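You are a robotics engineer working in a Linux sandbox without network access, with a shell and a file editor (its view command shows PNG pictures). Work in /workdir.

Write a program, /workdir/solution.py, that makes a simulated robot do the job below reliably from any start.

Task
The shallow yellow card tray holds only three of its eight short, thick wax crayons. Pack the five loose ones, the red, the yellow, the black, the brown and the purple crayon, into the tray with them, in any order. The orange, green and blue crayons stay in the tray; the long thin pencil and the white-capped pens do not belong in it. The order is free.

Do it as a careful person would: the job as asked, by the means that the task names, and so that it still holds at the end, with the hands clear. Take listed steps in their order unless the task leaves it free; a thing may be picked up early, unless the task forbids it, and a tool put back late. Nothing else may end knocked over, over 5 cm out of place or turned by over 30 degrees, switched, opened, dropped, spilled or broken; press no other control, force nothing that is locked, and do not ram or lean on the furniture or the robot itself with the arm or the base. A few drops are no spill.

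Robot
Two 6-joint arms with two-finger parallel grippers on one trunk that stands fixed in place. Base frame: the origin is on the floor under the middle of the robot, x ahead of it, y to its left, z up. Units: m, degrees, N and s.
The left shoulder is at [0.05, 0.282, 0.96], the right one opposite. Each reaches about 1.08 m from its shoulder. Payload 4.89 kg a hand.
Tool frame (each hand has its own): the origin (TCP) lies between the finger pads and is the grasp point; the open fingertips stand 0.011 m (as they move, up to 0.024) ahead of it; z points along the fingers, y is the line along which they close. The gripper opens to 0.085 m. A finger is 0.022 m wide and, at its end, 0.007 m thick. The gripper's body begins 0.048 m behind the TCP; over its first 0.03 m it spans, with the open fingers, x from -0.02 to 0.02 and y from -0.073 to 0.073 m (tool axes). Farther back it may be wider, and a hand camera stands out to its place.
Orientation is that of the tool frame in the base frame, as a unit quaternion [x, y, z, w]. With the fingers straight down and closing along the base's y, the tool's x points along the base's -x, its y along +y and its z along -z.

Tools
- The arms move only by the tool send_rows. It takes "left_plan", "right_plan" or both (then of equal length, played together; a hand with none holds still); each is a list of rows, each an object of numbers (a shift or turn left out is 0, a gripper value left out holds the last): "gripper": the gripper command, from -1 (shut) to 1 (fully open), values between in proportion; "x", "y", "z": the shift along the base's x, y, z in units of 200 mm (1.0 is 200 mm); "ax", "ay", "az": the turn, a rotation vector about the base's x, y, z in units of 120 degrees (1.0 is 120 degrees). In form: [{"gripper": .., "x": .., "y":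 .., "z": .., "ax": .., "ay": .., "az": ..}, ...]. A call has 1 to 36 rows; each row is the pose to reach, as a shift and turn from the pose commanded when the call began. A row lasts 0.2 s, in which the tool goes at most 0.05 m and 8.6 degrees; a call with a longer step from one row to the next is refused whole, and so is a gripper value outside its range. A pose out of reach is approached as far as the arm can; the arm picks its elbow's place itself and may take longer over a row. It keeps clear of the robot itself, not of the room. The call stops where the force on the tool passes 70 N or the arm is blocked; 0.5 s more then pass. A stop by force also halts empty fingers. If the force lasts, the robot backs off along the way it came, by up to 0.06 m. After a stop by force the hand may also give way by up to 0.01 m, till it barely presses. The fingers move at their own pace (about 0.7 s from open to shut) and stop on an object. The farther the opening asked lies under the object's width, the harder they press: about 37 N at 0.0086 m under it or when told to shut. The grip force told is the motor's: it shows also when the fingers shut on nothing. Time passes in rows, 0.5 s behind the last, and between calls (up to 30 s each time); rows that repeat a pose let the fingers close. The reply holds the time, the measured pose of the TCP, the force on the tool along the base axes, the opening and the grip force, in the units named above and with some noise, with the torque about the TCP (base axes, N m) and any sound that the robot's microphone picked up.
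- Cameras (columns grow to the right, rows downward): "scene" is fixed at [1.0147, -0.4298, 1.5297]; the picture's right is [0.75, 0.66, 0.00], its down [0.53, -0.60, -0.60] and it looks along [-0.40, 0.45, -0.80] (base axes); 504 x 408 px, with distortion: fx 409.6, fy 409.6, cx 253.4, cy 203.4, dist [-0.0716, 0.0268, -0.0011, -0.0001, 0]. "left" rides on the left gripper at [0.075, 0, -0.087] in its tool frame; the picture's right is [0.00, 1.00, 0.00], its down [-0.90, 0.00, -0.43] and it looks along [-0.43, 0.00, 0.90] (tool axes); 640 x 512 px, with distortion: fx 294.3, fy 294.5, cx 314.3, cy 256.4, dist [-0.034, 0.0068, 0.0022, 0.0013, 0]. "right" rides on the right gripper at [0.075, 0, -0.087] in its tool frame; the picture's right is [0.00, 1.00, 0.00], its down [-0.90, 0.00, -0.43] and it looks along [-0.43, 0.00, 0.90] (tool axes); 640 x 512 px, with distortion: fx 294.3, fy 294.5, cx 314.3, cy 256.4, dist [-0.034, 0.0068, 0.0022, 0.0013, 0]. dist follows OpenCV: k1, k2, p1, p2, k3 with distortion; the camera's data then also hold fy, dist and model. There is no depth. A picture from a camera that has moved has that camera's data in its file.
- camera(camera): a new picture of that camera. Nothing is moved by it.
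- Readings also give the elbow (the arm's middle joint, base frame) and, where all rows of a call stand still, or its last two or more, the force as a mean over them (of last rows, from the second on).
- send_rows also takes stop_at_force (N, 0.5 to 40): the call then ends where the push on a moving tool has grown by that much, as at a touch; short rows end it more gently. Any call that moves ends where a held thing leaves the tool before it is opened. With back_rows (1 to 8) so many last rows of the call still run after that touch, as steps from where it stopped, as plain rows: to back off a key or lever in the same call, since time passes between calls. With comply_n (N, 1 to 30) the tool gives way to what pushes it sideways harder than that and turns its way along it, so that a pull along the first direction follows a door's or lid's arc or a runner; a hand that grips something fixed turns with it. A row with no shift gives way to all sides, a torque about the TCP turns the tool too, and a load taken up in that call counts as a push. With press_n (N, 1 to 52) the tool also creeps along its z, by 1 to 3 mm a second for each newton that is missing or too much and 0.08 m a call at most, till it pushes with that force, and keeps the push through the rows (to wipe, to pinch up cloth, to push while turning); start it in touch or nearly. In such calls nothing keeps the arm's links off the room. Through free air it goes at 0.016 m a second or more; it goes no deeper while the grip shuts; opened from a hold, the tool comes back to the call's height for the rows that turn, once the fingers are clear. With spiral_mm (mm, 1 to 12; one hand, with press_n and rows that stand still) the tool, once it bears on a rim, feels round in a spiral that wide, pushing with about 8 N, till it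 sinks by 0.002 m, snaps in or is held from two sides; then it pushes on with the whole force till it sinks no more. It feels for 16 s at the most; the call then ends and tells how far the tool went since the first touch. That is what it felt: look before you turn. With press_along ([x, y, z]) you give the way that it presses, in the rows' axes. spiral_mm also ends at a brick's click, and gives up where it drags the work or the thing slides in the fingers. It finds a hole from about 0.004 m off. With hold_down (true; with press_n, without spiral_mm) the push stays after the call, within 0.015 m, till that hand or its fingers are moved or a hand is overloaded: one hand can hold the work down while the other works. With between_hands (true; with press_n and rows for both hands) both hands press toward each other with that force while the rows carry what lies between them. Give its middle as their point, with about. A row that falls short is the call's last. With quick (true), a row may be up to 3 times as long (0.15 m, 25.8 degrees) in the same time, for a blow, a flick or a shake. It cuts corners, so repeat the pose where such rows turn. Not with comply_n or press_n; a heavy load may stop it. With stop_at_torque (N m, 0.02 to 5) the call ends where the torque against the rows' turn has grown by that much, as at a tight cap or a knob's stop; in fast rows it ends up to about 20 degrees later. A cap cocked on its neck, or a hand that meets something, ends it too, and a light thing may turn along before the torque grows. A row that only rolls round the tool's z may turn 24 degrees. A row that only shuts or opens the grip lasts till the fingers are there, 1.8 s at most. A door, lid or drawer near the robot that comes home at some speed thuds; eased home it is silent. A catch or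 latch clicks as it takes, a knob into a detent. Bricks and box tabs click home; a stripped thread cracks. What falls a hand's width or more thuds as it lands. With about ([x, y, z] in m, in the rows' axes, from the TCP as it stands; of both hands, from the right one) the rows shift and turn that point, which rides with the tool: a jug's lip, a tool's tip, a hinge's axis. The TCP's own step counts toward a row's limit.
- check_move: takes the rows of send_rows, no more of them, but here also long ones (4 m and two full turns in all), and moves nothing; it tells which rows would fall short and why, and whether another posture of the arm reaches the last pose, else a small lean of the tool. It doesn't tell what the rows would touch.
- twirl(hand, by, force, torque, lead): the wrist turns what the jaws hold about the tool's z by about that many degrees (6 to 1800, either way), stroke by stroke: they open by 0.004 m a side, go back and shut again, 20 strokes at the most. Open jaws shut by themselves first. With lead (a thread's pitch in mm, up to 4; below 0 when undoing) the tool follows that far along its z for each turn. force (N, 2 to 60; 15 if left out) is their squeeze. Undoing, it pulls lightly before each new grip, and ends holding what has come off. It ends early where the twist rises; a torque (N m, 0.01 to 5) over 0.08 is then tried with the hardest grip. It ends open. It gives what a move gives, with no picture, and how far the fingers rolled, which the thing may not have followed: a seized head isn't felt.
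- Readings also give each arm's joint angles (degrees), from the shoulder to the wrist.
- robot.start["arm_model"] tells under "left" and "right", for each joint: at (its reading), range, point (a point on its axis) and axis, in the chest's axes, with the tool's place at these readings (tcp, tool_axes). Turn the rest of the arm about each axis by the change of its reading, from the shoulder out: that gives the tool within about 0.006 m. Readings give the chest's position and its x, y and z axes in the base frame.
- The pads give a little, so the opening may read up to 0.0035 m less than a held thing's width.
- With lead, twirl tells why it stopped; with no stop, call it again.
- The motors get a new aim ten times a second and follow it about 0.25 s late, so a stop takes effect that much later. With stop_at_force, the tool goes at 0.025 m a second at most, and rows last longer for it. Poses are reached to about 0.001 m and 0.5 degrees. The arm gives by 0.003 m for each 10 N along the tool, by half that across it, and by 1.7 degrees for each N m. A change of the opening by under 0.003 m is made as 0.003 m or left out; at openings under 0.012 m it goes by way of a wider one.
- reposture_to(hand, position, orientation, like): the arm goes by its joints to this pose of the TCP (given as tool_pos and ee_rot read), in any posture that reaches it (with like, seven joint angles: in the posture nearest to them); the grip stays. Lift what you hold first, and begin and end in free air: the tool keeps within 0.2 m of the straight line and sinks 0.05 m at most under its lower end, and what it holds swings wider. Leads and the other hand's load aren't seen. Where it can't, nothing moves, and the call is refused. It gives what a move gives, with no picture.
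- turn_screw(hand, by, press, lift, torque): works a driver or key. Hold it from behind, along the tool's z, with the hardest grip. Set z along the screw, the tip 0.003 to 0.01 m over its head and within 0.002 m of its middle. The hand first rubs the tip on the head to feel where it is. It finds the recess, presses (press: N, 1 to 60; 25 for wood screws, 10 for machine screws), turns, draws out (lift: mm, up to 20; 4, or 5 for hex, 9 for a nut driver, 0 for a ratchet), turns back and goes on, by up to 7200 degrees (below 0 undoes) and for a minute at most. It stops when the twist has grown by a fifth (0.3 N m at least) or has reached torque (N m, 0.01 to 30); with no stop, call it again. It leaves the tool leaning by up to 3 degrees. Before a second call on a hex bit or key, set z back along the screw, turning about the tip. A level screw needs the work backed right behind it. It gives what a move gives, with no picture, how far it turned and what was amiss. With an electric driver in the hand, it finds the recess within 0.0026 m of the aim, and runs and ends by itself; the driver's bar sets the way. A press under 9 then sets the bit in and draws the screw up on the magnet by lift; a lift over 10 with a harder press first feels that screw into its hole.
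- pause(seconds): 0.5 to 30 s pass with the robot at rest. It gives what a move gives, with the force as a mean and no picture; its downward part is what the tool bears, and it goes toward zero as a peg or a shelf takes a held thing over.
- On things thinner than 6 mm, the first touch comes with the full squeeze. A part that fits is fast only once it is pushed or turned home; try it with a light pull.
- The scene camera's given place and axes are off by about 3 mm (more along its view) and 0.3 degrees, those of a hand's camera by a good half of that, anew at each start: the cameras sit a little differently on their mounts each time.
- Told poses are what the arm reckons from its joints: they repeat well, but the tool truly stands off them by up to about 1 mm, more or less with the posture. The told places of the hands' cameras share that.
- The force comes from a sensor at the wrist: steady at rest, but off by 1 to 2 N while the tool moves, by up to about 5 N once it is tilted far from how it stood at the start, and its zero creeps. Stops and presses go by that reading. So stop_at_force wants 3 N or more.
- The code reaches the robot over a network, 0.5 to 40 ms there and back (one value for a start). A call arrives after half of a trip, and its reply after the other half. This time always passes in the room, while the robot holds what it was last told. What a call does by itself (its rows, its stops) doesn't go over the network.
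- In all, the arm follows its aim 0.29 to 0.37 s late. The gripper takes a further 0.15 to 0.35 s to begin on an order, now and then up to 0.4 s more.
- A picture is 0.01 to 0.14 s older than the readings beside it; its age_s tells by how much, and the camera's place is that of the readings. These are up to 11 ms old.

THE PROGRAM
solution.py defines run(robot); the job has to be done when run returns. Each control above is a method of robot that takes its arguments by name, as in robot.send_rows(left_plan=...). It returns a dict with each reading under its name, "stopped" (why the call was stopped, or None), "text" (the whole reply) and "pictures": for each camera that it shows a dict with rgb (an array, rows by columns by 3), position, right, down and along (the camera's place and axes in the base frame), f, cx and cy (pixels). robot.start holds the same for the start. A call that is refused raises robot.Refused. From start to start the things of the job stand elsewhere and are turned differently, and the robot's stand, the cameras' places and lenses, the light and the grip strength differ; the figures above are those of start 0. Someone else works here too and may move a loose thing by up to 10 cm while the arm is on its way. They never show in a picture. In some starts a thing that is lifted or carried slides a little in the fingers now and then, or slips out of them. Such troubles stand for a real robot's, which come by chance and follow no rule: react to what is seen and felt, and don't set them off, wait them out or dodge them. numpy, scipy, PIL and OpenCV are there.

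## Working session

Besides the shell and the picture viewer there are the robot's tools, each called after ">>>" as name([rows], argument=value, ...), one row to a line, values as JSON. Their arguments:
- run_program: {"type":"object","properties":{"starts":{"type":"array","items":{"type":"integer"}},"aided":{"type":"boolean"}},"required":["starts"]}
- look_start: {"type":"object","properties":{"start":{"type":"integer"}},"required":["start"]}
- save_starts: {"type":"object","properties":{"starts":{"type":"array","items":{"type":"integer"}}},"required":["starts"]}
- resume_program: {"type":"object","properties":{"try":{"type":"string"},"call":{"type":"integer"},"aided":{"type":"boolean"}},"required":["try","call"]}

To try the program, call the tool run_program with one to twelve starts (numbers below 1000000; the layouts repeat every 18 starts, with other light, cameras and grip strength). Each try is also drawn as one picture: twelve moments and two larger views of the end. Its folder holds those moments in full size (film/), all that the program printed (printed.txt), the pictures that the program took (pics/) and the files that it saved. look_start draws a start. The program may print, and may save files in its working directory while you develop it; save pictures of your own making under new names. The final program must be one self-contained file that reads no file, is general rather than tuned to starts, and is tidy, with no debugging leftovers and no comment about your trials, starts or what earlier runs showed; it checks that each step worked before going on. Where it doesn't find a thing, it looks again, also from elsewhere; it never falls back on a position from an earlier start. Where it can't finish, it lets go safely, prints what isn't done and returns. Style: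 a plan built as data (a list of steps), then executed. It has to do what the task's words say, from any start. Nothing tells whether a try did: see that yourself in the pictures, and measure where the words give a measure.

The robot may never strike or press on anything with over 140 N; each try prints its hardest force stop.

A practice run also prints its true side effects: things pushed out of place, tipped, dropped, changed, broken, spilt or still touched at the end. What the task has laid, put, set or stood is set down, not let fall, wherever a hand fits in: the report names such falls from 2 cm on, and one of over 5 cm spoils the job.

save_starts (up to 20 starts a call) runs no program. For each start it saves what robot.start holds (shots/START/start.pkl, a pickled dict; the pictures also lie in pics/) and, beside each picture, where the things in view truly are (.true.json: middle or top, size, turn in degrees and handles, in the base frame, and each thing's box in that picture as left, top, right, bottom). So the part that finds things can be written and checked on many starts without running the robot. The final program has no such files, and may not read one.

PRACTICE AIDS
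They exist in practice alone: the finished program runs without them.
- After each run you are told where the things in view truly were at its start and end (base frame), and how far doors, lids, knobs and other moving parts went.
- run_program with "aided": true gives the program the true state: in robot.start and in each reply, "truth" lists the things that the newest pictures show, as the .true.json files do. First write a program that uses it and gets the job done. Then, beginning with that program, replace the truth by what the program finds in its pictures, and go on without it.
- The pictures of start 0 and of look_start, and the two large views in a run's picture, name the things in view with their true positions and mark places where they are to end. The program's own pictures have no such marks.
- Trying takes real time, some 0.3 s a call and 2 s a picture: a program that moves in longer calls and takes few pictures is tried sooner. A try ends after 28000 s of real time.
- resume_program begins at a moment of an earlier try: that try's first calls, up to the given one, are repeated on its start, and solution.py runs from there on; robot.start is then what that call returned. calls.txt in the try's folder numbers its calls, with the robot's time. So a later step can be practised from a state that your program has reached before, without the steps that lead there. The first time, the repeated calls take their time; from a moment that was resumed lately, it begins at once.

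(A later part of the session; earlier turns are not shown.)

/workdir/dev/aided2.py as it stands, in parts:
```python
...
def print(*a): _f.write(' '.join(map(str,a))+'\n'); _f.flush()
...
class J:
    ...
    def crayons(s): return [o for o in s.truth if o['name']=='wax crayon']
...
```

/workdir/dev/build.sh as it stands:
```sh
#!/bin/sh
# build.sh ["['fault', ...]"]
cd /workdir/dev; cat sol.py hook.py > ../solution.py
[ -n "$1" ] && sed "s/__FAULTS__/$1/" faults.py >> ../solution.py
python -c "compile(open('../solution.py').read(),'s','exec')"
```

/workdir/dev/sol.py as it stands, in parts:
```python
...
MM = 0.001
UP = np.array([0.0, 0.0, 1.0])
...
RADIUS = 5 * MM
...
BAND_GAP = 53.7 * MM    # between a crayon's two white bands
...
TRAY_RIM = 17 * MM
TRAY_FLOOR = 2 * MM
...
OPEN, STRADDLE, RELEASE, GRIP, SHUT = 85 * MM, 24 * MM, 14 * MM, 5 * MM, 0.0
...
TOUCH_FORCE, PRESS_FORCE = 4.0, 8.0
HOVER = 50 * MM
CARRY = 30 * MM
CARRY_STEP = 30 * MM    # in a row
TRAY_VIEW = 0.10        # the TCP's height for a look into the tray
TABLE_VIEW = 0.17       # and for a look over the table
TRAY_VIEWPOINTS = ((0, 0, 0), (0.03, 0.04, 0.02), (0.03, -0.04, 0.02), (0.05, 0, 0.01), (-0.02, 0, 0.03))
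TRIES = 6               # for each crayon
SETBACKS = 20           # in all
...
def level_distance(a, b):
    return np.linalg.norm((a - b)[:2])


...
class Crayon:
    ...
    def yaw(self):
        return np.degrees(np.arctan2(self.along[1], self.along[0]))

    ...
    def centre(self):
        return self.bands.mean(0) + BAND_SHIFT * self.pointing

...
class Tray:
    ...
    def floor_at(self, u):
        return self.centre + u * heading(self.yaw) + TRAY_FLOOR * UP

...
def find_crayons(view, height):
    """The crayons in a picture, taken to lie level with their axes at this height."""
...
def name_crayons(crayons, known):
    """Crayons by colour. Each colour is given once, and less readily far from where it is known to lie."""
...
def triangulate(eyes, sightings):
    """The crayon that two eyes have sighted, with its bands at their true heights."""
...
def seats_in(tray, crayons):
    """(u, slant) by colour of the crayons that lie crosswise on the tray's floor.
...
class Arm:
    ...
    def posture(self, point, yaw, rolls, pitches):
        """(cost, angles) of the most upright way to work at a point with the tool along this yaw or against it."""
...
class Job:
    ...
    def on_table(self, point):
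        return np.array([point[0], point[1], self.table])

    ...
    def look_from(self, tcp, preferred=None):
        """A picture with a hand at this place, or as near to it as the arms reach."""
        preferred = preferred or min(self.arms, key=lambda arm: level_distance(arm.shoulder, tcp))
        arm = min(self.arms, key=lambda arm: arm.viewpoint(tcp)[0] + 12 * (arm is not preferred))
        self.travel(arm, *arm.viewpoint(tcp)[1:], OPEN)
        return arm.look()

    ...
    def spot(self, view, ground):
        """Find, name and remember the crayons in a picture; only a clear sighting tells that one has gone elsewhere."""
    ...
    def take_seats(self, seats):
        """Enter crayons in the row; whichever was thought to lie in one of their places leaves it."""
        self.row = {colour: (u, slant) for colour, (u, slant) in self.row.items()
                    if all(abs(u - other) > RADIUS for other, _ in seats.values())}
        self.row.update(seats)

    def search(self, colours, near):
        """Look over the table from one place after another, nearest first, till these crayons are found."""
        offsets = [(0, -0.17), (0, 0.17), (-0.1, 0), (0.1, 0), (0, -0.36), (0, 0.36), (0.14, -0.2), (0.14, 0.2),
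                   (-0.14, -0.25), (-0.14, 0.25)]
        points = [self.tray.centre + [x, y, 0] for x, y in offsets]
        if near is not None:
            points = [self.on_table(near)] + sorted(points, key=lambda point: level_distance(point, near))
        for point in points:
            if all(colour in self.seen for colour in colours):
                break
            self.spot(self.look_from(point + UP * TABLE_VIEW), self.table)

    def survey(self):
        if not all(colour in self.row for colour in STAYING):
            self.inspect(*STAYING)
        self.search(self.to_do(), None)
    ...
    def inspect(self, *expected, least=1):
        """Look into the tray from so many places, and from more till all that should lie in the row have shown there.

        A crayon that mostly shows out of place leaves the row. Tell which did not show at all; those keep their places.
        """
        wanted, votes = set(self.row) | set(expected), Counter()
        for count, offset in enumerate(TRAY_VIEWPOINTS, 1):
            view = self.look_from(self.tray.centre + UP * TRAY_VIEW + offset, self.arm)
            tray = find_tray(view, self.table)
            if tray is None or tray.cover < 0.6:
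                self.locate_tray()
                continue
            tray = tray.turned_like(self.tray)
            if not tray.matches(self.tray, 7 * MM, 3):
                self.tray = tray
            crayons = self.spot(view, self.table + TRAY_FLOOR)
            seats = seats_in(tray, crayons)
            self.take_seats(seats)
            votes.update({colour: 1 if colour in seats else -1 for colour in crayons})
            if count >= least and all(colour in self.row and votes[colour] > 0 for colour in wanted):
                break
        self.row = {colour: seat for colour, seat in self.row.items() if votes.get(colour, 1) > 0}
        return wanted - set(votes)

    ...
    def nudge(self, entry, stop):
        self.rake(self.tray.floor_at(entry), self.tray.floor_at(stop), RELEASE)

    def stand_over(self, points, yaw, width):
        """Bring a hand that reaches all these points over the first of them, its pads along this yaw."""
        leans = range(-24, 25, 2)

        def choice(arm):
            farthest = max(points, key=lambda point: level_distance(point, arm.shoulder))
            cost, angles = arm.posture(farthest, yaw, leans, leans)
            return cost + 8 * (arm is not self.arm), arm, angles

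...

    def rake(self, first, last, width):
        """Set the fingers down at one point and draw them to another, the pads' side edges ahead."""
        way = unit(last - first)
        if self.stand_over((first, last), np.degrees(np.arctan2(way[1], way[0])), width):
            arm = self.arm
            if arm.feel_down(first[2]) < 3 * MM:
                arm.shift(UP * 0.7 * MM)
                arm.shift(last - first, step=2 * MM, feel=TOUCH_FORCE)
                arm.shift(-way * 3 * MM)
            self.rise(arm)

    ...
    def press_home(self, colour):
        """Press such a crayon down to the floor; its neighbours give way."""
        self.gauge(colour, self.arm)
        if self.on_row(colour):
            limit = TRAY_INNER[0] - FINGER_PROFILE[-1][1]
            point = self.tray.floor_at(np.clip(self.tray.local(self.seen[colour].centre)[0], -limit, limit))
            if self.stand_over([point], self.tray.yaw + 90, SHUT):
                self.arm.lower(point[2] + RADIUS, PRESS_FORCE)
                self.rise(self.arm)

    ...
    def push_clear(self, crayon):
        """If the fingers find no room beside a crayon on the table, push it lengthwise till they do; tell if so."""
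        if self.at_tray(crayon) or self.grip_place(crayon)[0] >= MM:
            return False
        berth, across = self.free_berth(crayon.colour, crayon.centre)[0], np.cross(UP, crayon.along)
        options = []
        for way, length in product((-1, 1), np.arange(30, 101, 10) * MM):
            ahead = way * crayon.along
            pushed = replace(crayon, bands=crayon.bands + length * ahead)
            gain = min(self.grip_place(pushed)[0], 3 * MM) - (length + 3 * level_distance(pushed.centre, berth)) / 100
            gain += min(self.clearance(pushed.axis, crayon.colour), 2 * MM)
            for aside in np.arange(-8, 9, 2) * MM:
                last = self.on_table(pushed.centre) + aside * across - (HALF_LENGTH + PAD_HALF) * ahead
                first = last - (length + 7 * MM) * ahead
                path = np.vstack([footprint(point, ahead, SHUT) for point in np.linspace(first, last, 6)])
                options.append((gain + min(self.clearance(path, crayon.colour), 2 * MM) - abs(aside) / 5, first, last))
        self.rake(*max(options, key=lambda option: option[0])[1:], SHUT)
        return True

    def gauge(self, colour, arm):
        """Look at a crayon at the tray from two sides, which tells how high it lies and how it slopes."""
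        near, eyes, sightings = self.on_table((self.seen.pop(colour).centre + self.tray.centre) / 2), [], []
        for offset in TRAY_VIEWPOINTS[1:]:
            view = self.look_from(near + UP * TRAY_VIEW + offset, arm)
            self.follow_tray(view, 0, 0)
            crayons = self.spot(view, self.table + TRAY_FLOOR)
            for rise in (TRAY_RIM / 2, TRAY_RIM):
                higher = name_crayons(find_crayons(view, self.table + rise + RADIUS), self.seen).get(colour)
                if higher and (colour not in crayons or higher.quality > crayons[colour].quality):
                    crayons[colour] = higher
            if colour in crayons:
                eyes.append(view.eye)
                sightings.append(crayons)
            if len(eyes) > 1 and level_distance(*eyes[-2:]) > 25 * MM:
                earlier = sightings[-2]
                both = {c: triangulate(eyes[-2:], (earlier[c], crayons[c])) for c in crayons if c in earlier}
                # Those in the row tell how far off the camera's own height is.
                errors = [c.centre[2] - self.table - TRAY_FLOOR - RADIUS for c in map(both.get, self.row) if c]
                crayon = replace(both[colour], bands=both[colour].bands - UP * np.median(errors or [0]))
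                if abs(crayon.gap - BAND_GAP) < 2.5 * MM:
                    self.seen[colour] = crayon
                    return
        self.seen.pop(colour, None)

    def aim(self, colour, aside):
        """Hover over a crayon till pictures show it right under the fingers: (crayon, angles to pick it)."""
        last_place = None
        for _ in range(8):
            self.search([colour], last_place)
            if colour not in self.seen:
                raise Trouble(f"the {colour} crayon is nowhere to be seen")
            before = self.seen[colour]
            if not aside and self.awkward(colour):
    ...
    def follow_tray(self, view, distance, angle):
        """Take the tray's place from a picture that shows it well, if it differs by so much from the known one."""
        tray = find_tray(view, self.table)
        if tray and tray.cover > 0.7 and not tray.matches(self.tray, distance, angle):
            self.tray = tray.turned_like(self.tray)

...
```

```bash
cd /workdir && python - <<'E'
import glob,ast,numpy as np
T=[];Q=[]
for f in glob.glob('runs/009*/trace.txt')+glob.glob('runs/01[0-3]*/trace.txt'):
    t=[];n=0
    for l in open(f):
        if l.startswith('   take_stock'):
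            p=ast.literal_eval(l[14:])
            if 'tip' in p: t.append(p[-1]); Q.append(p[-3])
        n+=l.startswith('   unseated')
    if t: print(f[5:18],len(t),np.round(np.percentile(t,[0,10,50]),2),'unseated',n); T+=t
print(np.percentile(T,[1,5,10,25,50]),np.percentile(Q,[1,5,10,25,50]))
E
grep -n "FAULT\|TROUBLE\|fault\|gauge\|PRESS\|unseated\|lower.*8.0\|rake" runs/013_start9/trace.txt | cut -c1-220; grep -n "stock" runs/013_start9/trace.txt | cut -c1-70
```

```text
009_start3005 11 [0.46 0.47 0.51] unseated 0
009_start8000 11 [0.83 0.85 0.93] unseated 0
009_start3456 11 [0.43 0.47 0.54] unseated 0
009_start1003 11 [0.6  0.61 0.68] unseated 0
011_start3/tr 24 [0.25 0.33 0.68] unseated 3
010_start5/tr 16 [0.55 0.62 0.71] unseated 0
011_start8/tr 20 [0.53 0.57 0.7 ] unseated 0
012_start2/tr 23 [0.49 0.55 0.73] unseated 3
011_start6/tr 23 [0.74 0.77 0.86] unseated 0
012_start7/tr 27 [0.19 0.5  0.59] unseated 1
011_start7/tr 27 [0.05 0.13 0.42] unseated 6
010_start4/tr 15 [0.5  0.55 0.61] unseated 0
013_start4/tr 54 [0.04 0.16 0.4 ] unseated 9
012_start9/tr 39 [0.4  0.72 0.85] unseated 10
013_start3/tr 21 [0.47 0.66 0.69] unseated 1
012_start3/tr 20 [0.21 0.49 0.68] unseated 3
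010_start2/tr 20 [0.33 0.5  0.76] unseated 0
010_start3/tr 27 [0.51 0.63 0.7 ] unseated 0
013_start6/tr 30 [0.57 0.76 0.87] unseated 3
011_start2/tr 15 [0.58 0.61 0.78] unseated 5
010_start0/tr 15 [0.76 0.83 0.89] unseated 0
013_start9/tr 25 [0.28 0.69 0.85] unseated 4
011_start9/tr 29 [0.31 0.51 0.94] unseated 25
010_start1/tr 17 [0.63 0.69 0.77] unseated 0
[0.099 0.26  0.4   0.595 0.72 ] [0.233 0.29  0.33  0.4   0.44 ]
19:FAULT black wall
34:  fault [-78.0, -10.5] 0 28.396329175002794
56:FAULT brown path
71:  fault [19.5, 55.5] 0 0.7629249330116845
99:   gauge ('brown', [864.9, -87.7, 780.7], 'uv', [23.7, 61.7], 'slant', 0, 'z', [8.5, 28.1], 'gap', 55.1, 'grip', [9.8, -11.8, 12.0, 24.0])
176:   rake ([857.0, -23.6, 761.9], [14.9, 5.8, 0.0], 14.0)
182:FAULT purple row
196:  fault [-42.1, -2.8] 0 17.778421903088297
210:   unseated [('orange', [-63.1, -0.2], 54.7, 0)] usual 54.5
236:   rake ([918.6, 72.6, 760.1], [20.7, -53.1, 0.0], 0.0)
255:   rake ([915.8, 69.7, 760.1], [23.7, -51.8, 0.0], 0.0)
274:   rake ([967.1, -47.3, 760.1], [-23.8, 51.8, 0.0], 0.0)
293:   rake ([914.2, 72.1, 760.1], [21.7, -52.7, 0.0], 0.0)
312:   rake ([908.3, 67.5, 760.1], [25.7, -61.9, 0.0], 0.0)
326:   gauge ('black', [934.0, -14.1, 763.7], 'uv', [-65.7, 19.1], 'slant', -6, 'z', [3.4, 3.8], 'gap', 53.7, 'grip', [-4.1, -0.0, -1.4, 24.0])
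335:  TROUBLE pick the fingers did not close on the black crayon alone
350:FAULT yellow roll
365:  fault from [845.2, 131.1, 819.3] row 1 of 5.842107578773927 step [2.2, -29.9, 0.0]
426:   rake ([838.8, -50.9, 762.7], [15.3, 2.6, 0.0], 14.0)
432:FAULT red over
446:  fault [9.3, 39.8] 0 23.431738819569073
469:   unseated [('red', [4.6, 28.7], 56.5, 20)] usual 54.3
474:   unseated [('red', [5.6, 31.0], 59.3, 17)] usual 54.3
479:   unseated [('red', [2.3, 31.7], 61.6, 21)] usual 54.4
491:   gauge ('red', [866.4, -75.3, 776.7], 'uv', [7.5, 27.7], 'slant', 15, 'z', [26.4, 9.7], 'gap', 54.4, 'grip', [3.3, -28.5, 20.3, 24.0])
567:   rake ([829.1, -50.2, 762.0], [15.9, 2.6, 0.0], 14.0)
583:   lower (748.0, 760.4)
8:   take_stock ([863.0, -23.0, 761.5], 201.3, 1.0, [('orange', -59.0,
49:   take_stock ([864.2, -22.5, 760.1], 201.2, 1.0, [('orange', -60.0
84:   take_stock ([864.1, -22.5, 760.2], 201.3, 0.99, [('orange', -59.
128:   take_stock ([864.4, -22.3, 760.2], 201.2, 1.0, [('orange', -59.
163:   take_stock ([864.7, -24.0, 759.9], 201.2, 1.0, [('orange', -59.
181:   take_stock ([864.5, -24.0, 759.9], 201.2, 1.0, [('orange', -59.
209:   take_stock ([864.4, -24.0, 760.1], 201.2, 1.0, [('green', -52.6
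214:   take_stock ([864.3, -23.4, 760.1], 201.0, 0.9, [('orange', -61.
218:   take_stock ([864.3, -24.0, 760.1], 201.1, 1.0, [('orange', -62.
344:   take_stock ([869.1, -45.6, 760.1], 189.6, 1.0, [('orange', -62.
375:   take_stock ([868.8, -45.3, 760.6], 189.6, 1.0, [('orange', -62.
413:   take_stock ([870.7, -46.5, 760.7], 189.5, 1.0, [('orange', -61.
431:   take_stock ([870.6, -46.4, 760.7], 189.6, 1.0, [('orange', -61.
459:   take_stock ([870.5, -46.4, 760.5], 189.6, 0.99, [('orange', -61
463:   take_stock ([870.8, -45.9, 760.5], 189.5, 0.92, [('orange', -59
468:   take_stock ([869.1, -46.9, 760.5], 189.5, 0.97, [('orange', -59
473:   take_stock ([869.4, -46.7, 760.5], 189.6, 0.71, [('orange', -59
478:   take_stock ([869.3, -47.1, 760.5], 189.4, 0.99, [('orange', -60
519:   take_stock ([869.2, -46.9, 760.5], 189.4, 1.0, [('orange', -61.
554:   take_stock ([869.4, -46.9, 760.0], 189.4, 1.0, [('orange', -61.
572:   take_stock ([869.3, -46.7, 760.0], 189.4, 1.0, [('orange', -61.
606:   take_stock ([870.5, -46.6, 760.4], 189.6, 1.0, [('orange', -61.
611:   take_stock ([870.4, -46.6, 760.4], 189.6, 1.0, [('orange', -61.
615:   take_stock ([870.9, -46.2, 760.4], 189.5, 0.9, [('orange', -59.
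620:   take_stock ([869.3, -46.5, 760.4], 189.4, 1.0, [('orange', -59.
```

```bash
cd /workdir && sed -n 219,345p runs/013_start9/trace.txt | grep -v '^   look' | sed "s/'//g; s/\.0,/,/g; s/\.0\]/]/g" | sed 's/ err \[[^]]*\]//; s/ elb [0-9.]*//' | cut -c1-230
```

```text
   order [black, yellow, red]
PICK black True
      140 r 230.6 [549.3, -400.4, 1073.3] [0, 0, 0] F [0.3, 0.2, -0.1] w 0.0848 0.1  
      141 l 234.4 [928.4, 20.4, 835.6] [-70, 0, 20] F [-0.5, -1, 0.8] w 0.0236 0.2  
   spot [(black, [935, 14], 111, 0.57, 0.84, 54.4)]
      143 l 238.8 [914.6, 81.8, 816.8] [-69, 0, 24] F [-0.6, -1.3, 1.2] w 0.0 36.9  
      144 l 239.6 [914.4, 81.8, 811.6] [-69, 0, 24] F [-0.2, -0.9, 1.2] w 0.0 35.8 feel 
      145 l 241.8 [914.7, 81.6, 792.7] [-69, -0, 24] F [-0.8, -1.3, 1.1] w 0.0 36.2 feel 
      146 l 244.2 [914.6, 81.6, 786.9] [-69, -0, 24] F [-1, -0.3, 2.5] w 0.0 36.2 feel stopped in row 9 (left hand): the force on the tool changed by as much as was asked; the c
      147 l 245.1 [914.5, 81.6, 787.8] [-69, 0, 24] F [-0.7, -0.4, 1.1] w 0.0 36.5  
   lower (748.1, 760.3)
   feel_down 0.2
      148 l 245.9 [914.6, 81.6, 787.9] [-69, 0, 24] F [-0.8, -0.5, 1] w 0.0 36.2  
      149 l 251.3 [931.5, 41.5, 789.3] [-69, -0, 24] F [-0.2, -1.1, 1.5] w 0.0 36.6 feel stopped in row 25 (left hand): the force on the tool changed by as much as was asked; the 
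      150 l 252.2 [929.7, 44.2, 789.4] [-69, 0, 24] F [0.1, -0.6, 3.3] w 0.0 36.3  
      151 l 253.6 [929.5, 43.9, 835.6] [-69, 0, 24] F [-0.5, -1.2, 0.7] w 0.0 36.0  
   rake ([918.6, 72.6, 760.1], [20.7, -53.1, 0], 0.0)
   push_clear (True, (black, [935.2, 13.6, 765.1], uv, [-76.9, -6.3], slant, 0, z, [5, 5], gap, 54.4, grip, [-3.4, 0, 0, 15]))
      152 l 256.5 [926.7, 28, 960.2] [0, 0, 20] F [-1.2, -1.5, -0.5] w 0.0852 0.1  
   spot [(black, [932, 11], 114, 0.27, 0.41, 54.2)]
      154 l 260.3 [928, 18.6, 835.7] [-66, 0, 20] F [-0.3, -1.4, 1.4] w 0.024 0.1  
   spot [(black, [934, 11], 115, 0.52, 0.75, 54.3)]
      156 l 264.7 [911.3, 78, 815.5] [-65, 0, 22] F [-0.8, -1.1, 1] w 0.0 36.2  
      157 l 265.6 [911.2, 77.8, 811.6] [-65, 0, 22] F [-0.2, -0.9, 0.9] w 0.0 35.8 feel 
      158 l 267.8 [911.3, 78.2, 793.1] [-65, 0, 22] F [-0.7, -0.9, 0.9] w 0.0 36.8 feel 
      159 l 270.2 [911.2, 78, 787.1] [-65, 0, 22] F [0, -1, 2] w 0.0 35.8 feel stopped in row 10 (left hand): the force on the tool changed by as much as was asked; the 
      160 l 271.1 [911, 78.2, 788.1] [-65, 0, 22] F [0.1, -0.9, 0.8] w 0.0 35.9  
   lower (748.1, 760.5)
   feel_down 0.5
      161 l 271.9 [911, 78.2, 788] [-65, 0, 22] F [0.4, -0.9, 0.8] w 0.0 36.3  
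      162 l 277.5 [930.4, 37.2, 789.3] [-65, 0, 22] F [0.3, -0.9, 3.5] w 0.0 36.3 feel stopped in row 25 (left hand): the force on the tool changed by as much as was asked; the 
      163 l 278.4 [929.1, 40.1, 788] [-65, 0, 22] F [-1.1, -0.4, 2.2] w 0.0 36.6  
      164 l 279.8 [928.8, 40.1, 837] [-65, 0, 22] F [-0.7, -1.5, 0.1] w 0.0 36.2  
   rake ([915.8, 69.7, 760.1], [23.7, -51.8, 0], 0.0)
   push_clear (True, (black, [933.9, 10.9, 765.1], uv, [-74.7, -4.2], slant, 3, z, [5, 5], gap, 54.3, grip, [-4.2, 0, 0, 24]))
      165 l 282.5 [925.5, 27.9, 959.6] [0, 0, 20] F [-0.2, -1.7, 0.4] w 0.0848 0.1  
   spot [(black, [933, 5], 114, 0.29, 0.49, 54.3)]
      167 l 286.2 [929.4, 12.4, 835.6] [-66, 0, 20] F [0.3, -0.9, 1.4] w 0.024 0.1  
   spot [(black, [934, 5], 115, 0.54, 0.81, 54.2)]
      169 l 290.3 [957.7, -39.9, 816.2] [-65, 12, 24] F [-0.2, -1.5, 0.8] w 0.0 36.0  
      170 l 291.1 [957.7, -40.2, 813.1] [-65, 12, 24] F [-0.9, -1.5, 0.7] w 0.0 35.9 feel 
      171 l 293.4 [957.9, -40, 792.9] [-65, 12, 24] F [-0.3, -1.2, 0.4] w 0.0 36.4 feel 
      172 l 295.9 [957.8, -40.1, 787.2] [-65, 12, 24] F [-0.7, -2.2, 1.8] w 0.0 36.1 feel stopped in row 10 (left hand): the force on the tool changed by as much as was asked; the 
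      173 l 296.8 [957.7, -40.1, 788.3] [-65, 12, 24] F [-1.2, -2.1, 0.6] w 0.0 36.5  
   lower (748.1, 759.7)
   feel_down -0.3
      174 l 297.6 [957.7, -40.1, 788.4] [-65, 12, 24] F [-0.9, -1.8, 0.4] w 0.0 36.2  
      175 l 300.0 [952, -27.6, 788.7] [-65, 12, 24] F [-0.5, -1.4, 0.9] w 0.0 36.2 feel stopped in row 9 (left hand): the force on the tool changed by as much as was asked; the c
      176 l 300.8 [953.3, -30.8, 789.2] [-65, 12, 24] F [0.3, -1, 0.6] w 0.0 36.0  
      177 l 302.2 [953.3, -30.6, 836.9] [-65, 12, 24] F [-0.8, -1.5, 0] w 0.0 36.6  
   rake ([967.1, -47.3, 760.1], [-23.8, 51.8, 0], 0.0)
   push_clear (True, (black, [934.4, 4.8, 765.1], uv, [-73, 1.6], slant, 3, z, [5, 5], gap, 54.2, grip, [-4, 0, 0, 24]))
      178 l 305.3 [923.8, 23, 960.8] [0, -0, 20] F [0, -1.7, -0.3] w 0.0852 0.0  
   spot [(black, [929, 13], 112, 0.31, 0.32, 54.3)]
      180 l 309.1 [925.8, 20.7, 836.5] [-68, 0, 20] F [-0.8, -1.1, 0.6] w 0.0244 0.0  
   spot [(black, [930, 13], 112, 0.55, 0.71, 54.2)]
      182 l 313.4 [910.7, 80.7, 816.4] [-68, 0, 22] F [-0.2, -1.5, 0.5] w 0.0 36.6  
      183 l 314.2 [910.9, 80.3, 811.6] [-68, 0, 22] F [0, -0.7, 0.3] w 0.0 35.8 feel 
      184 l 316.5 [911.1, 80.6, 792.8] [-68, 0, 22] F [-0.6, -0.7, 1] w 0.0 36.5 feel 
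      185 l 319.1 [911.1, 80.6, 787.2] [-68, 0, 22] F [0.1, -1.5, 1.4] w 0.0 36.6 feel stopped in row 10 (left hand): the force on the tool changed by as much as was asked; the 
      186 l 319.9 [910.9, 80.7, 788.1] [-68, 0, 22] F [-0.1, -1.1, 0.9] w 0.0 35.9  
   lower (748.1, 760.6)
   feel_down 0.5
      187 l 320.7 [910.9, 80.7, 788.1] [-68, 0, 22] F [-0.1, -0.7, 1.3] w 0.0 35.7  
      188 l 325.7 [926, 44.6, 788.8] [-68, 0, 22] F [-0.2, -1.3, 1.1] w 0.0 36.2 feel stopped in row 22 (left hand): the force on the tool changed by as much as was asked; the 
      189 l 326.5 [924.9, 47.4, 788.7] [-68, 0, 22] F [-0.2, -1.4, 0.8] w 0.0 36.2  
      190 l 328.0 [924.6, 47.6, 836.3] [-68, 0, 22] F [-0.1, -1.4, -0.1] w 0.0 36.0  
   rake ([914.2, 72.1, 760.1], [21.7, -52.7, 0], 0.0)
   push_clear (True, (black, [930, 12.6, 765.1], uv, [-71.8, -7.3], slant, 1, z, [5, 5], gap, 54.2, grip, [-4.1, 0, 0, 19]))
      191 l 330.7 [927.2, 27.2, 960.8] [0, -0, 20] F [-0.8, -1.1, -0.3] w 0.0852 0.0  
   spot [(black, [929, 11], 112, 0.32, 0.47, 54.2)]
      193 l 334.4 [925.4, 18.1, 835.9] [-68, -0, 20] F [0.3, -1.2, 0.9] w 0.0244 0.1  
   spot [(black, [930, 10], 113, 0.54, 0.65, 54.3)]
      195 l 338.1 [904.4, 75.4, 816.5] [-67, 0, 22] F [0.1, -0.6, 1.4] w 0.0 35.7  
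      196 l 338.9 [904.2, 75.3, 811.2] [-67, -0, 22] F [0.1, -1, 1] w 0.0 36.3 feel 
      197 l 341.2 [904.6, 75.7, 792.5] [-67, -0, 22] F [-0.3, -0.9, 1.4] w 0.0 36.4 feel 
      198 l 343.7 [904.7, 75.6, 786.8] [-67, -0, 22] F [0.2, -0.7, 2] w 0.0 35.7 feel stopped in row 10 (left hand): the force on the tool changed by as much as was asked; the 
      199 l 344.5 [904.9, 75.6, 787.9] [-67, -0, 22] F [-0.1, -0.9, 1.7] w 0.0 36.3  
   lower (748.1, 760.2)
   feel_down 0.2
      200 l 345.4 [904.9, 75.6, 788] [-67, -0, 22] F [-0.3, -0.7, 1.6] w 0.0 36.4  
      201 l 351.4 [924, 29.1, 789.7] [-67, -0, 22] F [0.2, -0.6, 3.5] w 0.0 36.7 feel stopped in row 28 (left hand): the force on the tool changed by as much as was asked; the 
      202 l 352.3 [922.4, 32.3, 788.8] [-67, -0, 22] F [0.1, -1.4, 2.3] w 0.0 36.3  
      203 l 353.7 [922.1, 32.8, 836.3] [-67, -0, 22] F [0.1, -1, 0.5] w 0.0 36.2  
   rake ([908.3, 67.5, 760.1], [25.7, -61.9, 0], 0.0)
   push_clear (True, (black, [929.9, 10.4, 765.1], uv, [-70.8, -5.2], slant, 1, z, [5, 5], gap, 54.3, grip, [-3.9, 0, 0, 19]))
      204 l 356.4 [924.4, 27, 959.4] [0, 0, 20] F [-0.7, -1.6, -0.2] w 0.0848 0.2  
   spot [(black, [935, -15], 105, 0.45, 0.55, 54.4)]
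      206 l 358.7 [929.4, 34.7, 906.7] [0, 0, 18] F [-0.4, -1.6, 0.1] w 0.0848 0.0  
   spot [(black, [935, -14], 106, 0.44, 0.5, 53.9)]
      208 l 362.1 [909, -29.3, 910] [0, 0, 20] F [0.3, -1.3, 0] w 0.0848 0.0  
   spot [(yellow, [848, 130], 0, 0.28, -0.43, 53.6)]
      210 l 365.7 [930.3, 6.6, 899.9] [-0, 0, 20] F [-1.2, -2, 0.5] w 0.0848 0.0  
   spot [(black, [934, -14], 105, 0.23, 0.18, 53.8)]
   gauge (black, [934, -14.1, 763.7], uv, [-65.7, 19.1], slant, -6, z, [3.4, 3.8], gap, 53.7, grip, [-4.1, -0, -1.4, 24])
      212 l 371.7 [931.5, -2.2, 835.5] [-75, 0, 30] F [0, -1.4, 1.9] w 0.024 0.1  
   push_clear (False, (black, [934, -14.1, 763.7], uv, [-65.7, 19.1], slant, -6, z, [3.4, 3.8], gap, 53.7, grip, [-4.1, -0, -1.4, 24]))
      213 l 372.8 [930.1, -1.5, 814.9] [-74, 0, 30] F [0, -1.4, 2] w 0.024 0.0  
      214 l 374.7 [929.9, -1.3, 802.1] [-75, 0, 30] F [0.1, -1.2, 1.8] w 0.024 0.0 feel 
      215 l 376.9 [930.1, -1.5, 798.1] [-75, 0, 30] F [-0.3, -1.5, 2.6] w 0.024 0.3 feel stopped in row 9 (left hand): the force on the tool changed by as much as was asked; the c
      216 l 377.8 [930.1, -1.5, 798.2] [-74, 0, 30] F [-0.4, -1.6, 1.8] w 0.024 0.1  
   lower (757.7, 771.8)
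      217 l 379.0 [930.1, -1.4, 798.5] [-74, 0, 30] F [-0.9, -1.3, 1.4] w 0.004 0.0  
  TROUBLE pick the fingers did not close on the black crayon alone
RECOVER black
      218 l 379.8 [930.1, -1.4, 798.6] [-74, 0, 30] F [-0.6, -1.2, 1.5] w 0.004 0.0  
      219 l 381.1 [930.1, -1.3, 798.8] [-74, 0, 30] F [-0.3, -0.8, 2.1] w 0.014 0.0  
      220 l 382.5 [927.1, 9.3, 817.7] [-75, 0, 30] F [-0.4, -0.8, 1.1] w 0.014 0.0  
      221 l 383.6 [927.2, 8.9, 836.4] [-74, 0, 30] F [-0.8, -1.3, 0.5] w 0.014 0.1  
      222 l 387.2 [867, -15.5, 868] [0, -0, 6] F [0.3, -0.9, 0.7] w 0.0852 0.1  
   spot [(black, [963, -8], 104, 0.47, 0.67, 53.9), (yellow, [848, 130], 0, 0.38, -1.15, 53.7)]
   take_stock ([869.1, -45.6, 760.1], 189.6, 1, [(orange, -62.2, 0.7), (green, -52.1, 0.3), (purple, -40.5, 0.0), (blue, -28, 0.1), (brown, -12.7, 0.3)], v, [-1.3, -3.5, -0.3, -0.1, -0.1], q, 0.49, tip, 0.86)
      224 l 389.3 [925.6, 23.9, 961.3] [0, 0, 20] F [-1.3, -1.6, 0.9] w 0.0852 0.0  
```

```bash
cd /workdir/dev && cp sol.py sol_v4.py && python - <<'E'
s=open('sol.py').read()
def rep(a,b):
    global s
    assert s.count(a)==1,(s.count(a),a)
    s=s.replace(a,b)
rep('''TRIES = 6 ''','''RISES = np.array([0, -12, 12, 24, 36, 48]) * MM   # heights at which a sloping crayon may look level
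TRIES = 6 ''')
rep('''                break
            self.spot(self.look_from(point + UP * TABLE_VIEW), self.table)
''','''                return
            self.spot(self.look_from(point + UP * TABLE_VIEW), self.table)
        for colour in set(colours) - set(self.seen):
            self.gauge(colour, self.arm)
''')
rep('''        """Look over the table from one place after another, nearest first, till these crayons are found."""''',
    '''        """Look for crayons from one place after another, nearest first, and at last for any that lean on the tray."""''')
rep('''        A crayon that mostly shows out of place leaves the row. Tell which did not show at all; those keep their places.
        """
        wanted, votes = set(self.row) | set(expected), Counter()
''','''        Each sighting votes, the more the clearer its tip is. Tell which did not show at all; those keep their places.
        """
        wanted, votes, seats = set(self.row) | set(expected), Counter(), {}
''')
rep('''            seats = seats_in(tray, crayons)
            self.take_seats(seats)
            votes.update({colour: 1 if colour in seats else -1 for colour in crayons})
            if count >= least and all(colour in self.row and votes[colour] > 0 for colour in wanted):
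                break
        self.row = {colour: seat for colour, seat in self.row.items() if votes.get(colour, 1) > 0}
''','''            seated = seats_in(tray, crayons)
            seats.update(seated)
            for colour, crayon in crayons.items():
                votes[colour] += np.clip(2 * abs(crayon.tip), 0.15, 1) * (1 if colour in seated else -1)
            if count >= least and all(votes[colour] > 0.5 for colour in wanted | set(seats)):
                break
        self.row = {colour: seat for colour, seat in self.row.items() if votes.get(colour, 1) > 0}
        self.take_seats({colour: seat for colour, seat in seats.items() if votes[colour] > 0.5})
''')
rep('''        self.rake(self.tray.floor_at(entry), self.tray.floor_at(stop), RELEASE)

    def stand_over(self, points, yaw, width):
        """Bring a hand that reaches all these points over the first of them, its pads along this yaw."""
        leans = range(-24, 25, 2)

        def choice(arm):
            farthest = max(points, key=lambda point: level_distance(point, arm.shoulder))
            cost, angles = arm.posture(farthest, yaw, leans, leans)
''','''        self.rake(self.tray.floor_at(entry), self.tray.floor_at(stop), RELEASE, MOST_LEAN)

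    def stand_over(self, points, yaw, width, most_pitch):
        """Bring a hand that reaches all these points over the first of them, its pads along this yaw."""
        def choice(arm):
            farthest = max(points, key=lambda point: level_distance(point, arm.shoulder))
            cost, angles = arm.posture(farthest, yaw, *(range(-most, most + 1, 2) for most in (MOST_LEAN, most_pitch)))
''')
rep('''    def rake(self, first, last, width):''','''    def rake(self, first, last, width, most_pitch):''')
rep('''np.degrees(np.arctan2(way[1], way[0])), width):''','''np.degrees(np.arctan2(way[1], way[0])), width, most_pitch):''')
rep('''self.tray.yaw + 90, SHUT):''','''self.tray.yaw + 90, SHUT, MOST_LEAN):''')
rep('''[1:], SHUT)
        return True''','''[1:], SHUT, UPRIGHT)
        return True''')
rep('''HOVER = 50 * MM
''','''MOST_LEAN = 24
UPRIGHT = 8             # pitched by more, the pads' edges climb a crayon's end instead of pushing it
HOVER = 50 * MM
''')
a=s.index('    def gauge(self'); b=s.index('    def aim(self')
s=s[:a]+'''    def gauge(self, colour, arm):
        """Look at a crayon at the tray from two sides, which tells how high it lies and how it slopes."""
        near = self.on_table((self.seen.pop(colour, self.tray).centre + self.tray.centre) / 2)
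        eyes, sightings = [], []
        for offset in TRAY_VIEWPOINTS[1:]:
            view = self.look_from(near + UP * TRAY_VIEW + offset, arm)
            self.follow_tray(view, 0, 0)
            levels = [name_crayons(find_crayons(view, self.table + TRAY_FLOOR + RADIUS + rise), self.seen)
                      for rise in RISES]
            best = max((level[colour] for level in levels if colour in level), key=lambda c: c.quality, default=None)
            if best:
                eyes.append(view.eye)
                sightings.append({**levels[0], colour: best})
            if len(eyes) > 1 and level_distance(*eyes[-2:]) > 25 * MM:
                earlier, later = sightings[-2:]
                both = {c: triangulate(eyes[-2:], (earlier[c], later[c])) for c in later if c in earlier}
                # Those in the row tell how far off the camera's own height is.
                errors = [c.centre[2] - self.table - TRAY_FLOOR - RADIUS for c in map(both.get, self.row) if c]
                crayon = replace(both[colour], bands=both[colour].bands - UP * np.median(errors or [0]))
                if abs(crayon.gap - BAND_GAP) < 2.5 * MM and 0 < crayon.centre[2] - self.table < 2 * TRAY_RIM:
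                    self.seen[colour] = crayon
                    return

'''+s[b:]
open('sol.py','w').write(s)
E
python -c "import sol"; awk 'length>120' sol.py; cd ..; sh dev/build.sh "['path','path','path','roll','over','rim','row','askew','wall']"
```

```text
(no output)
```

>>> run_program(starts=[4,6,9])

```text
start 4: the program ran to its end; ended at 784 s after 449 calls; force stops 0; side effects: none; picture: runs/014_start4/film.png
truly, at the start (base frame, m): wax crayon middle [0.85, 0.3, 0.765], turned -90.0 degrees; crayon tray inside top [0.851, 0.124, 0.762], turned 24.0 degrees; wax crayon middle [0.85, 0.23, 0.765], turned -90.0 degrees; wax crayon middle [0.85, -0.03, 0.765], turned -90.0 degrees; wax crayon middle [0.85, -0.1, 0.765], turned -90.0 degrees; wax crayon middle [0.85, -0.17, 0.765], turned -90.0 degrees; wax crayon middle [0.798, 0.1, 0.767], turned 24.0 degrees; wax crayon middle [0.82, 0.11, 0.767], turned 24.0 degrees; wax crayon middle [0.809, 0.105, 0.767], turned -156.0 degrees; crayon tray middle [0.851, 0.124, 0.769], turned 24.0 degrees
truly, at the end (base frame, m): wax crayon middle [0.881, 0.136, 0.767], turned -156.0 degrees; crayon tray inside top [0.85, 0.123, 0.762], turned 24.0 degrees; wax crayon middle [0.861, 0.127, 0.767], turned -156.0 degrees; wax crayon middle [0.829, 0.114, 0.767], turned -156.0 degrees; wax crayon middle [0.84, 0.119, 0.767], turned 24.0 degrees; wax crayon middle [0.849, 0.122, 0.767], turned 24.0 degrees
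truly, parts that move: compass head turns from 0 (shut) to 48 (open) degrees: 11.8 at the start, 11.8 to 11.8 on the way, 11.8 at the end; compass needle leg turns from 6 (shut) to 90 (open) degrees: 23.6 at the start, 23.6 to 23.6 on the way, 23.6 at the end; compass clamp nut turns from 0 (shut) to 180 (open) degrees: 0 at the start, 0 to 0 on the way, 0 at the end; right table drawer slides from 0 (shut) to 300 (open) mm: 0 at the start, 0 to 0 on the way, 0 at the end; silver safety pin point turns from 0 (shut) to 28 (open) degrees: 0 at the start, 0 to 0 on the way, 0 at the end
lay: injected slip
lay: injected slip
check_packed: the brown crayon does not lie in the row
lay: injected slip
lay: injected slip
lay: injected slip
All eight crayons lie in the tray.

start 6: the program ran to its end; ended at 501 s after 298 calls; force stops 0; side effects: wax crayon was let fall 2 cm into its place; picture: runs/014_start6/film.png
truly, at the start (base frame, m): wax crayon middle [0.85, 0.25, 0.765], turned -90.0 degrees; crayon tray inside top [0.916, 0.056, 0.762], turned 76.0 degrees; wax crayon middle [0.85, 0.18, 0.765], turned -90.0 degrees; wax crayon middle [0.85, -0.08, 0.765], turned -90.0 degrees; wax crayon middle [0.85, -0.15, 0.765], turned -90.0 degrees; wax crayon middle [0.85, -0.22, 0.765], turned -90.0 degrees; small paper disc middle [1.015, -0.397, 0.76], its own corners [[0.995, -0.396, 0.76], [1.013, -0.417, 0.76], [1.035, -0.399, 0.76], [1.017, -0.377, 0.76]], 100% lying open; medium paper disc middle [1.02, -0.325, 0.76], its own corners [[0.993, -0.313, 0.76], [1.007, -0.353, 0.76], [1.047, -0.338, 0.76], [1.033, -0.298, 0.76]], 100% lying open; right table drawer middle [0.906, -0.26, 0.665], slid to 0.0 (shut 0.0, open 0.3); large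 paper disc middle [1.025, -0.235, 0.76], its own corners [[0.997, -0.207, 0.76], [0.997, -0.263, 0.76], [1.053, -0.263, 0.76], [1.054, -0.207, 0.76]], 100% lying open; ribbon middle [1.045, -0.473, 0.761], its own corners [[0.987, -0.46, 0.76], [0.989, -0.481, 0.76], [1.102, -0.484, 0.76], [1.1, -0.463, 0.76]], 100% lying open
truly, at the end (base frame, m): wax crayon middle [0.924, 0.074, 0.767], turned 73.0 degrees; crayon tray inside top [0.922, 0.065, 0.762], turned 72.0 degrees; wax crayon middle [0.921, 0.064, 0.767], turned -108.0 degrees; wax crayon middle [0.911, 0.033, 0.767], turned 73.0 degrees; wax crayon middle [0.919, 0.054, 0.767], turned 72.0 degrees; wax crayon middle [0.933, 0.098, 0.767], turned -108.0 degrees
truly, parts that move: right table drawer slides from 0 (shut) to 300 (open) mm: 0 at the start, 0 to 0 on the way, 0 at the end; compass head turns from 0 (shut) to 48 (open) degrees: 11.8 at the start, 11.8 to 11.8 on the way, 11.8 at the end; compass needle leg turns from 6 (shut) to 90 (open) degrees: 23.6 at the start, 23.6 to 23.6 on the way, 23.6 at the end; compass clamp nut turns from 0 (shut) to 180 (open) degrees: 0 at the start, 0 to 0 on the way, 0 at the end
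lay: injected slip
lay: injected slip
lay: injected slip
All eight crayons lie in the tray.

start 9: the program ran to its end; ended at 1127 s after 612 calls; force stops 0; side effects: crayon tray was pushed out of place; wax crayon was let fall 2 cm into its place; picture: runs/014_start9/film.png
truly, at the start (base frame, m): wax crayon middle [0.85, 0.2, 0.765], turned -90.0 degrees; crayon tray inside top [0.866, -0.023, 0.762], turned -159.0 degrees; wax crayon middle [0.85, 0.13, 0.765], turned -90.0 degrees; wax crayon middle [0.85, -0.13, 0.765], turned -90.0 degrees; wax crayon middle [0.85, -0.2, 0.765], turned -90.0 degrees; wax crayon middle [0.85, -0.27, 0.765], turned -90.0 degrees
truly, at the end (base frame, m): wax crayon middle [0.861, -0.074, 0.767], turned -5.0 degrees; crayon tray inside top [0.861, -0.075, 0.762], turned 175.0 degrees; wax crayon middle [0.871, -0.076, 0.767], turned 175.0 degrees; wax crayon middle [0.827, -0.071, 0.767], turned 175.0 degrees; wax crayon middle [0.881, -0.076, 0.767], turned 175.0 degrees; wax crayon middle [0.902, -0.074, 0.767], turned 175.0 degrees
truly, parts that move: compass head turns from 0 (shut) to 48 (open) degrees: 11.8 at the start, 11.8 to 11.8 on the way, 11.8 at the end; compass clamp nut turns from 0 (shut) to 180 (open) degrees: 0 at the start, 0 to 0 on the way, 0 at the end; compass needle leg turns from 6 (shut) to 90 (open) degrees: 23.6 at the start, 23.6 to 23.6 on the way, 23.6 at the end; right table drawer slides from 0 (shut) to 300 (open) mm: 0 at the start, 0 to 0 on the way, 0 at the end; left table drawer slides from 0 (shut) to 300 (open) mm: 0 at the start, 0 to 0 on the way, 0 at the end
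lay: injected slip
lay: injected slip
lay: injected slip
pick: the fingers did not close on the black crayon alone
lay: injected slip
lay: injected slip
pick: the black crayon does not show where it should
pick: the black crayon does not show where it should
All eight crayons lie in the tray.
```

```bash
cd /workdir && grep -n "FAULT\|TROUBLE\|fault\|gauge\|PRESS\|unseated\|lower.*8.0\|rake\|push_clear (True\|stock" runs/014_start9/trace.txt | sed "s/'//g; s/\.0,/,/g; s/\.0\]/]/g" | awk '/take_stock/{print substr($0,1,56);next}{print substr($0,1,170)}' | sed -n 1,110p
```

```text
8:   take_stock ([863, -23, 761.1], 201.4, 1, [(orange, 
19:FAULT black wall
34:  fault [-78, -10.5] 0 28.387546936371287
49:   take_stock ([862.7, -23.3, 760], 201.3, 1, [(orang
56:FAULT brown path
67:   lower (748, 760.0)
71:  fault [19.1, 55.8] 0 0.7626529313257234
84:   take_stock ([862.8, -23.1, 760], 201.3, 0.99, [(or
96:   gauge (brown, [866.1, -87.2, 779.4], uv, [20.6, 61.9], slant, 1, z, [7.5, 26.8], gap, 55, grip, [9.9, -11.8, 10.9, 24])
114:   lower (748, 768.5)
125:   take_stock ([862.8, -23.7, 760], 201.2, 1, [(oran
136:   lower (748, 759.8)
160:   take_stock ([863.1, -24.4, 759.8], 201.2, 1, [(or
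173:   rake ([856.5, -24, 761.8], [13.9, 5.4, 0], 14.0)
178:   take_stock ([862.8, -24.7, 759.8], 201.3, 1, [(or
179:FAULT purple row
193:  fault [-42.6, -2.8] 0 17.279506004248983
206:   take_stock ([862.8, -24.5, 760.1], 201.3, 1, [(or
207:   unseated [(purple, [-44.2, -2.9], 56.2, 1)] usual 54.5
212:PRESS_HOME purple
217:   gauge (purple, [897.8, -5.9, 772.3], uv, [-38.9, -4], slant, 1, z, [12, 12.3], gap, 54, grip, [-0.8, -0, 10.7, 24])
221:   lower (767.1, 770, 8.0)
227:   take_stock ([862.7, -24.6, 760.1], 201.3, 1, [(gr
228:   unseated [(orange, [-64, -0.2], 54.8, 0)] usual 54.7
232:   take_stock ([862.8, -24.1, 760.1], 201.2, 0.9, [(
236:   take_stock ([862.7, -24.7, 760.1], 201.3, 1, [(or
256:   rake ([914.5, 71.5, 760.1], [38.9, -99.7, 0], 0.0)
257:   push_clear (True, (black, [931.1, 12.5, 765.1], uv, [-76.6, -9.2], slant, 0, z, [5, 5], gap, 54.2, grip, [-4.1, 0, 0, 24]))
267:   gauge (black, [941.2, -60.6, 765], uv, [-59.7, 62.7], slant, -19, z, [4.3, 5.3], gap, 54.9, grip, [-4.1, -0.1, -0.1, 24])
277:  TROUBLE pick the fingers did not close on the black crayon alone
286:   take_stock ([861.1, -73.1, 760.1], 176.5, 0.92, [
290:   take_stock ([861.6, -72.9, 760.1], 176.6, 1, [(or
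296:FAULT yellow roll
312:  fault from [849, 129.8, 817.3] row 1 of 6.757557494063766 step [0.8, -30, 0]
322:   take_stock ([862.4, -71, 760.6], 176.8, 1, [(gree
323:   unseated [(purple, [-42.8, -4.3], 54.4, 0), (orange, [-63.3, -0.1], 54.5, -1)] usual 54.4
327:   take_stock ([863.5, -70.9, 760.6], 176.9, 0.86, [
332:   take_stock ([861.7, -72.1, 760.6], 176.6, 1, [(or
371:   take_stock ([861.9, -72.4, 760.8], 176.8, 1, [(gr
372:   unseated [(purple, [-42.2, -4.3], 54.3, 0), (orange, [-63.4, -0.1], 54.5, -1)] usual 54.3
376:   take_stock ([863.7, -72.1, 760.8], 176.8, 0.74, [
381:   take_stock ([861.3, -72.3, 760.8], 176.5, 1, [(or
382:   unseated [(purple, [-40.4, -4.3], 54.3, 1)] usual 54.3
386:   take_stock ([862, -72.6, 760.8], 176.6, 0.74, [(o
390:   take_stock ([860.8, -72.8, 760.8], 176.6, 1, [(or
391:   unseated [(purple, [-41.5, -4.4], 54.3, 0)] usual 54.3
404:   rake ([839.7, -71.5, 762.8], [19.3, -1.1, 0], 14.0)
409:   take_stock ([860.9, -72.8, 760.8], 176.6, 1, [(or
410:   unseated [(purple, [-42, -4.3], 54.4, 0)] usual 54.4
411:FAULT red over
426:  fault [9.3, 39.8] 0 25.0762685064962
439:   take_stock ([862.2, -72.1, 760.7], 176.8, 0.99, [
440:   unseated [(orange, [-63.2, -0], 54.5, -1), (red, [-4.3, 33.4], 59, 9)] usual 54.4
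444:   take_stock ([863.8, -71.9, 760.7], 176.9, 0.74, [
445:   unseated [(red, [-0.3, 35.7], 61.1, 5)] usual 54.2
450:   take_stock ([861, -72.1, 760.7], 176.5, 0.99, [(o
451:   unseated [(red, [-0.2, 31], 53.7, 4)] usual 54.3
461:   gauge (red, [856.6, -102.8, 779.1], uv, [2.6, 30.7], slant, 0, z, [24, 9.6], gap, 53.9, grip, [3.5, -1.3, 13.4, 24])
489:   take_stock ([861.1, -72.7, 760.7], 176.6, 1, [(gr
490:   unseated [(purple, [-42.5, -4.3], 54.5, 0), (orange, [-62.9, -0.1], 54.6, 0)] usual 54.5
494:   take_stock ([860.7, -72.5, 760.7], 176.6, 1, [(or
498:   take_stock ([860.9, -72.7, 760.7], 176.5, 1, [(or
533:   take_stock ([861.2, -72.7, 760], 176.6, 0.99, [(g
534:   unseated [(purple, [-42.4, -4.3], 54.7, 0), (orange, [-63, -0.1], 54.7, 0)] usual 54.6
538:   take_stock ([860.7, -72.6, 760], 176.6, 1, [(oran
542:   take_stock ([861.1, -72.5, 760], 176.6, 1, [(oran
560:   lower (748, 777.0)
563:   rake ([946.5, 2.1, 760], [2.5, -87, 0], 0.0)
564:   push_clear (True, (black, [940.2, -59.1, 765], uv, [-74.8, -21.3], slant, 5, z, [5, 5], gap, 54.2, grip, [-2.7, 0, 0, 15]))
575:   lower (748, 777.1)
578:   rake ([946.6, 1.9, 760], [2.5, -87, 0], 0.0)
579:   push_clear (True, (black, [940.3, -59.3, 765], uv, [-74.9, -21.1], slant, 5, z, [5, 5], gap, 54.1, grip, [-2.7, 0, 0, 15]))
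590:   lower (748, 777.3)
593:   rake ([946.4, 1.6, 760], [2.5, -87, 0], 0.0)
594:   push_clear (True, (black, [940.2, -59.6, 765], uv, [-74.8, -20.7], slant, 5, z, [5, 5], gap, 54.2, grip, [-2.7, 0, 0, 15]))
605:   lower (748, 777.1)
608:   rake ([946.1, 2, 760], [2.4, -87, 0], 0.0)
609:   push_clear (True, (black, [939.9, -59.2, 765], uv, [-74.5, -21.1], slant, 5, z, [5, 5], gap, 54.2, grip, [-2.7, 0, 0, 15]))
620:   lower (748, 777.4)
623:   rake ([946.5, 2, 760], [2.5, -87, 0], 0.0)
624:   push_clear (True, (black, [940.3, -59.2, 765], uv, [-74.9, -21.1], slant, 5, z, [5, 5], gap, 54.2, grip, [-2.7, 0, 0, 15]))
635:   lower (748, 777.4)
638:   rake ([946.5, 1.9, 760], [2.3, -87, 0], 0.0)
639:   push_clear (True, (black, [940.1, -59.3, 765], uv, [-74.7, -21], slant, 5, z, [5, 5], gap, 54.2, grip, [-2.7, 0, 0, 15]))
640:  TROUBLE pick the black crayon does not show where it should
648:   take_stock ([861.5, -72.4, 760], 176.6, 1, [(gree
649:   unseated [(orange, [-62.9, -0.1], 54.7, 0)] usual 54.7
653:   take_stock ([861, -72.5, 760], 176.6, 1, [(orange
657:   take_stock ([861.2, -72.6, 760], 176.6, 1, [(oran
670:   lower (748, 775.8)
673:   rake ([946.9, 1.9, 760], [2.3, -87, 0], 0.0)
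674:   push_clear (True, (black, [940.6, -59.3, 765], uv, [-75.2, -21], slant, 5, z, [5, 5], gap, 54.3, grip, [-2.8, 0, 0, 15]))
685:   lower (748, 777.2)
688:   rake ([946.6, 1.9, 760], [2.4, -87, 0], 0.0)
689:   push_clear (True, (black, [940.3, -59.2, 765], uv, [-74.9, -21.1], slant, 5, z, [5, 5], gap, 54.2, grip, [-2.9, 0, 0, 15]))
700:   lower (748, 777.1)
703:   rake ([946.4, 1.9, 760], [2.4, -87, 0], 0.0)
704:   push_clear (True, (black, [940.1, -59.3, 765], uv, [-74.7, -21.1], slant, 5, z, [5, 5], gap, 54.2, grip, [-2.9, 0, 0, 15]))
715:   lower (748, 777.1)
718:   rake ([946.7, 2, 760], [2.4, -87, 0], 0.0)
719:   push_clear (True, (black, [940.4, -59.2, 765], uv, [-75, -21.1], slant, 5, z, [5, 5], gap, 54.3, grip, [-2.9, 0, 0, 15]))
730:   lower (748, 776.9)
733:   rake ([946.3, 1.8, 760], [2.5, -87, 0], 0.0)
734:   push_clear (True, (black, [940, -59.4, 765], uv, [-74.6, -20.9], slant, 5, z, [5, 5], gap, 54.2, grip, [-3.9, 0, 0, 24]))
745:   lower (748, 777.3)
748:   rake ([946.5, 2.1, 760], [2.3, -87, 0], 0.0)
749:   push_clear (True, (black, [940.2, -59.1, 765], uv, [-74.7, -21.2], slant, 5, z, [5, 5], gap, 54.2, grip, [-3.9, 0, 0, 24]))
760:   lower (748, 777.0)
763:   rake ([946.9, 1.8, 760], [2.2, -87, 0], 0.0)
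764:   push_clear (True, (black, [940.5, -59.3, 765], uv, [-75.1, -21], slant, 5, z, [5, 5], gap, 54.2, grip, [-3.9, 0, 0, 24]))
```

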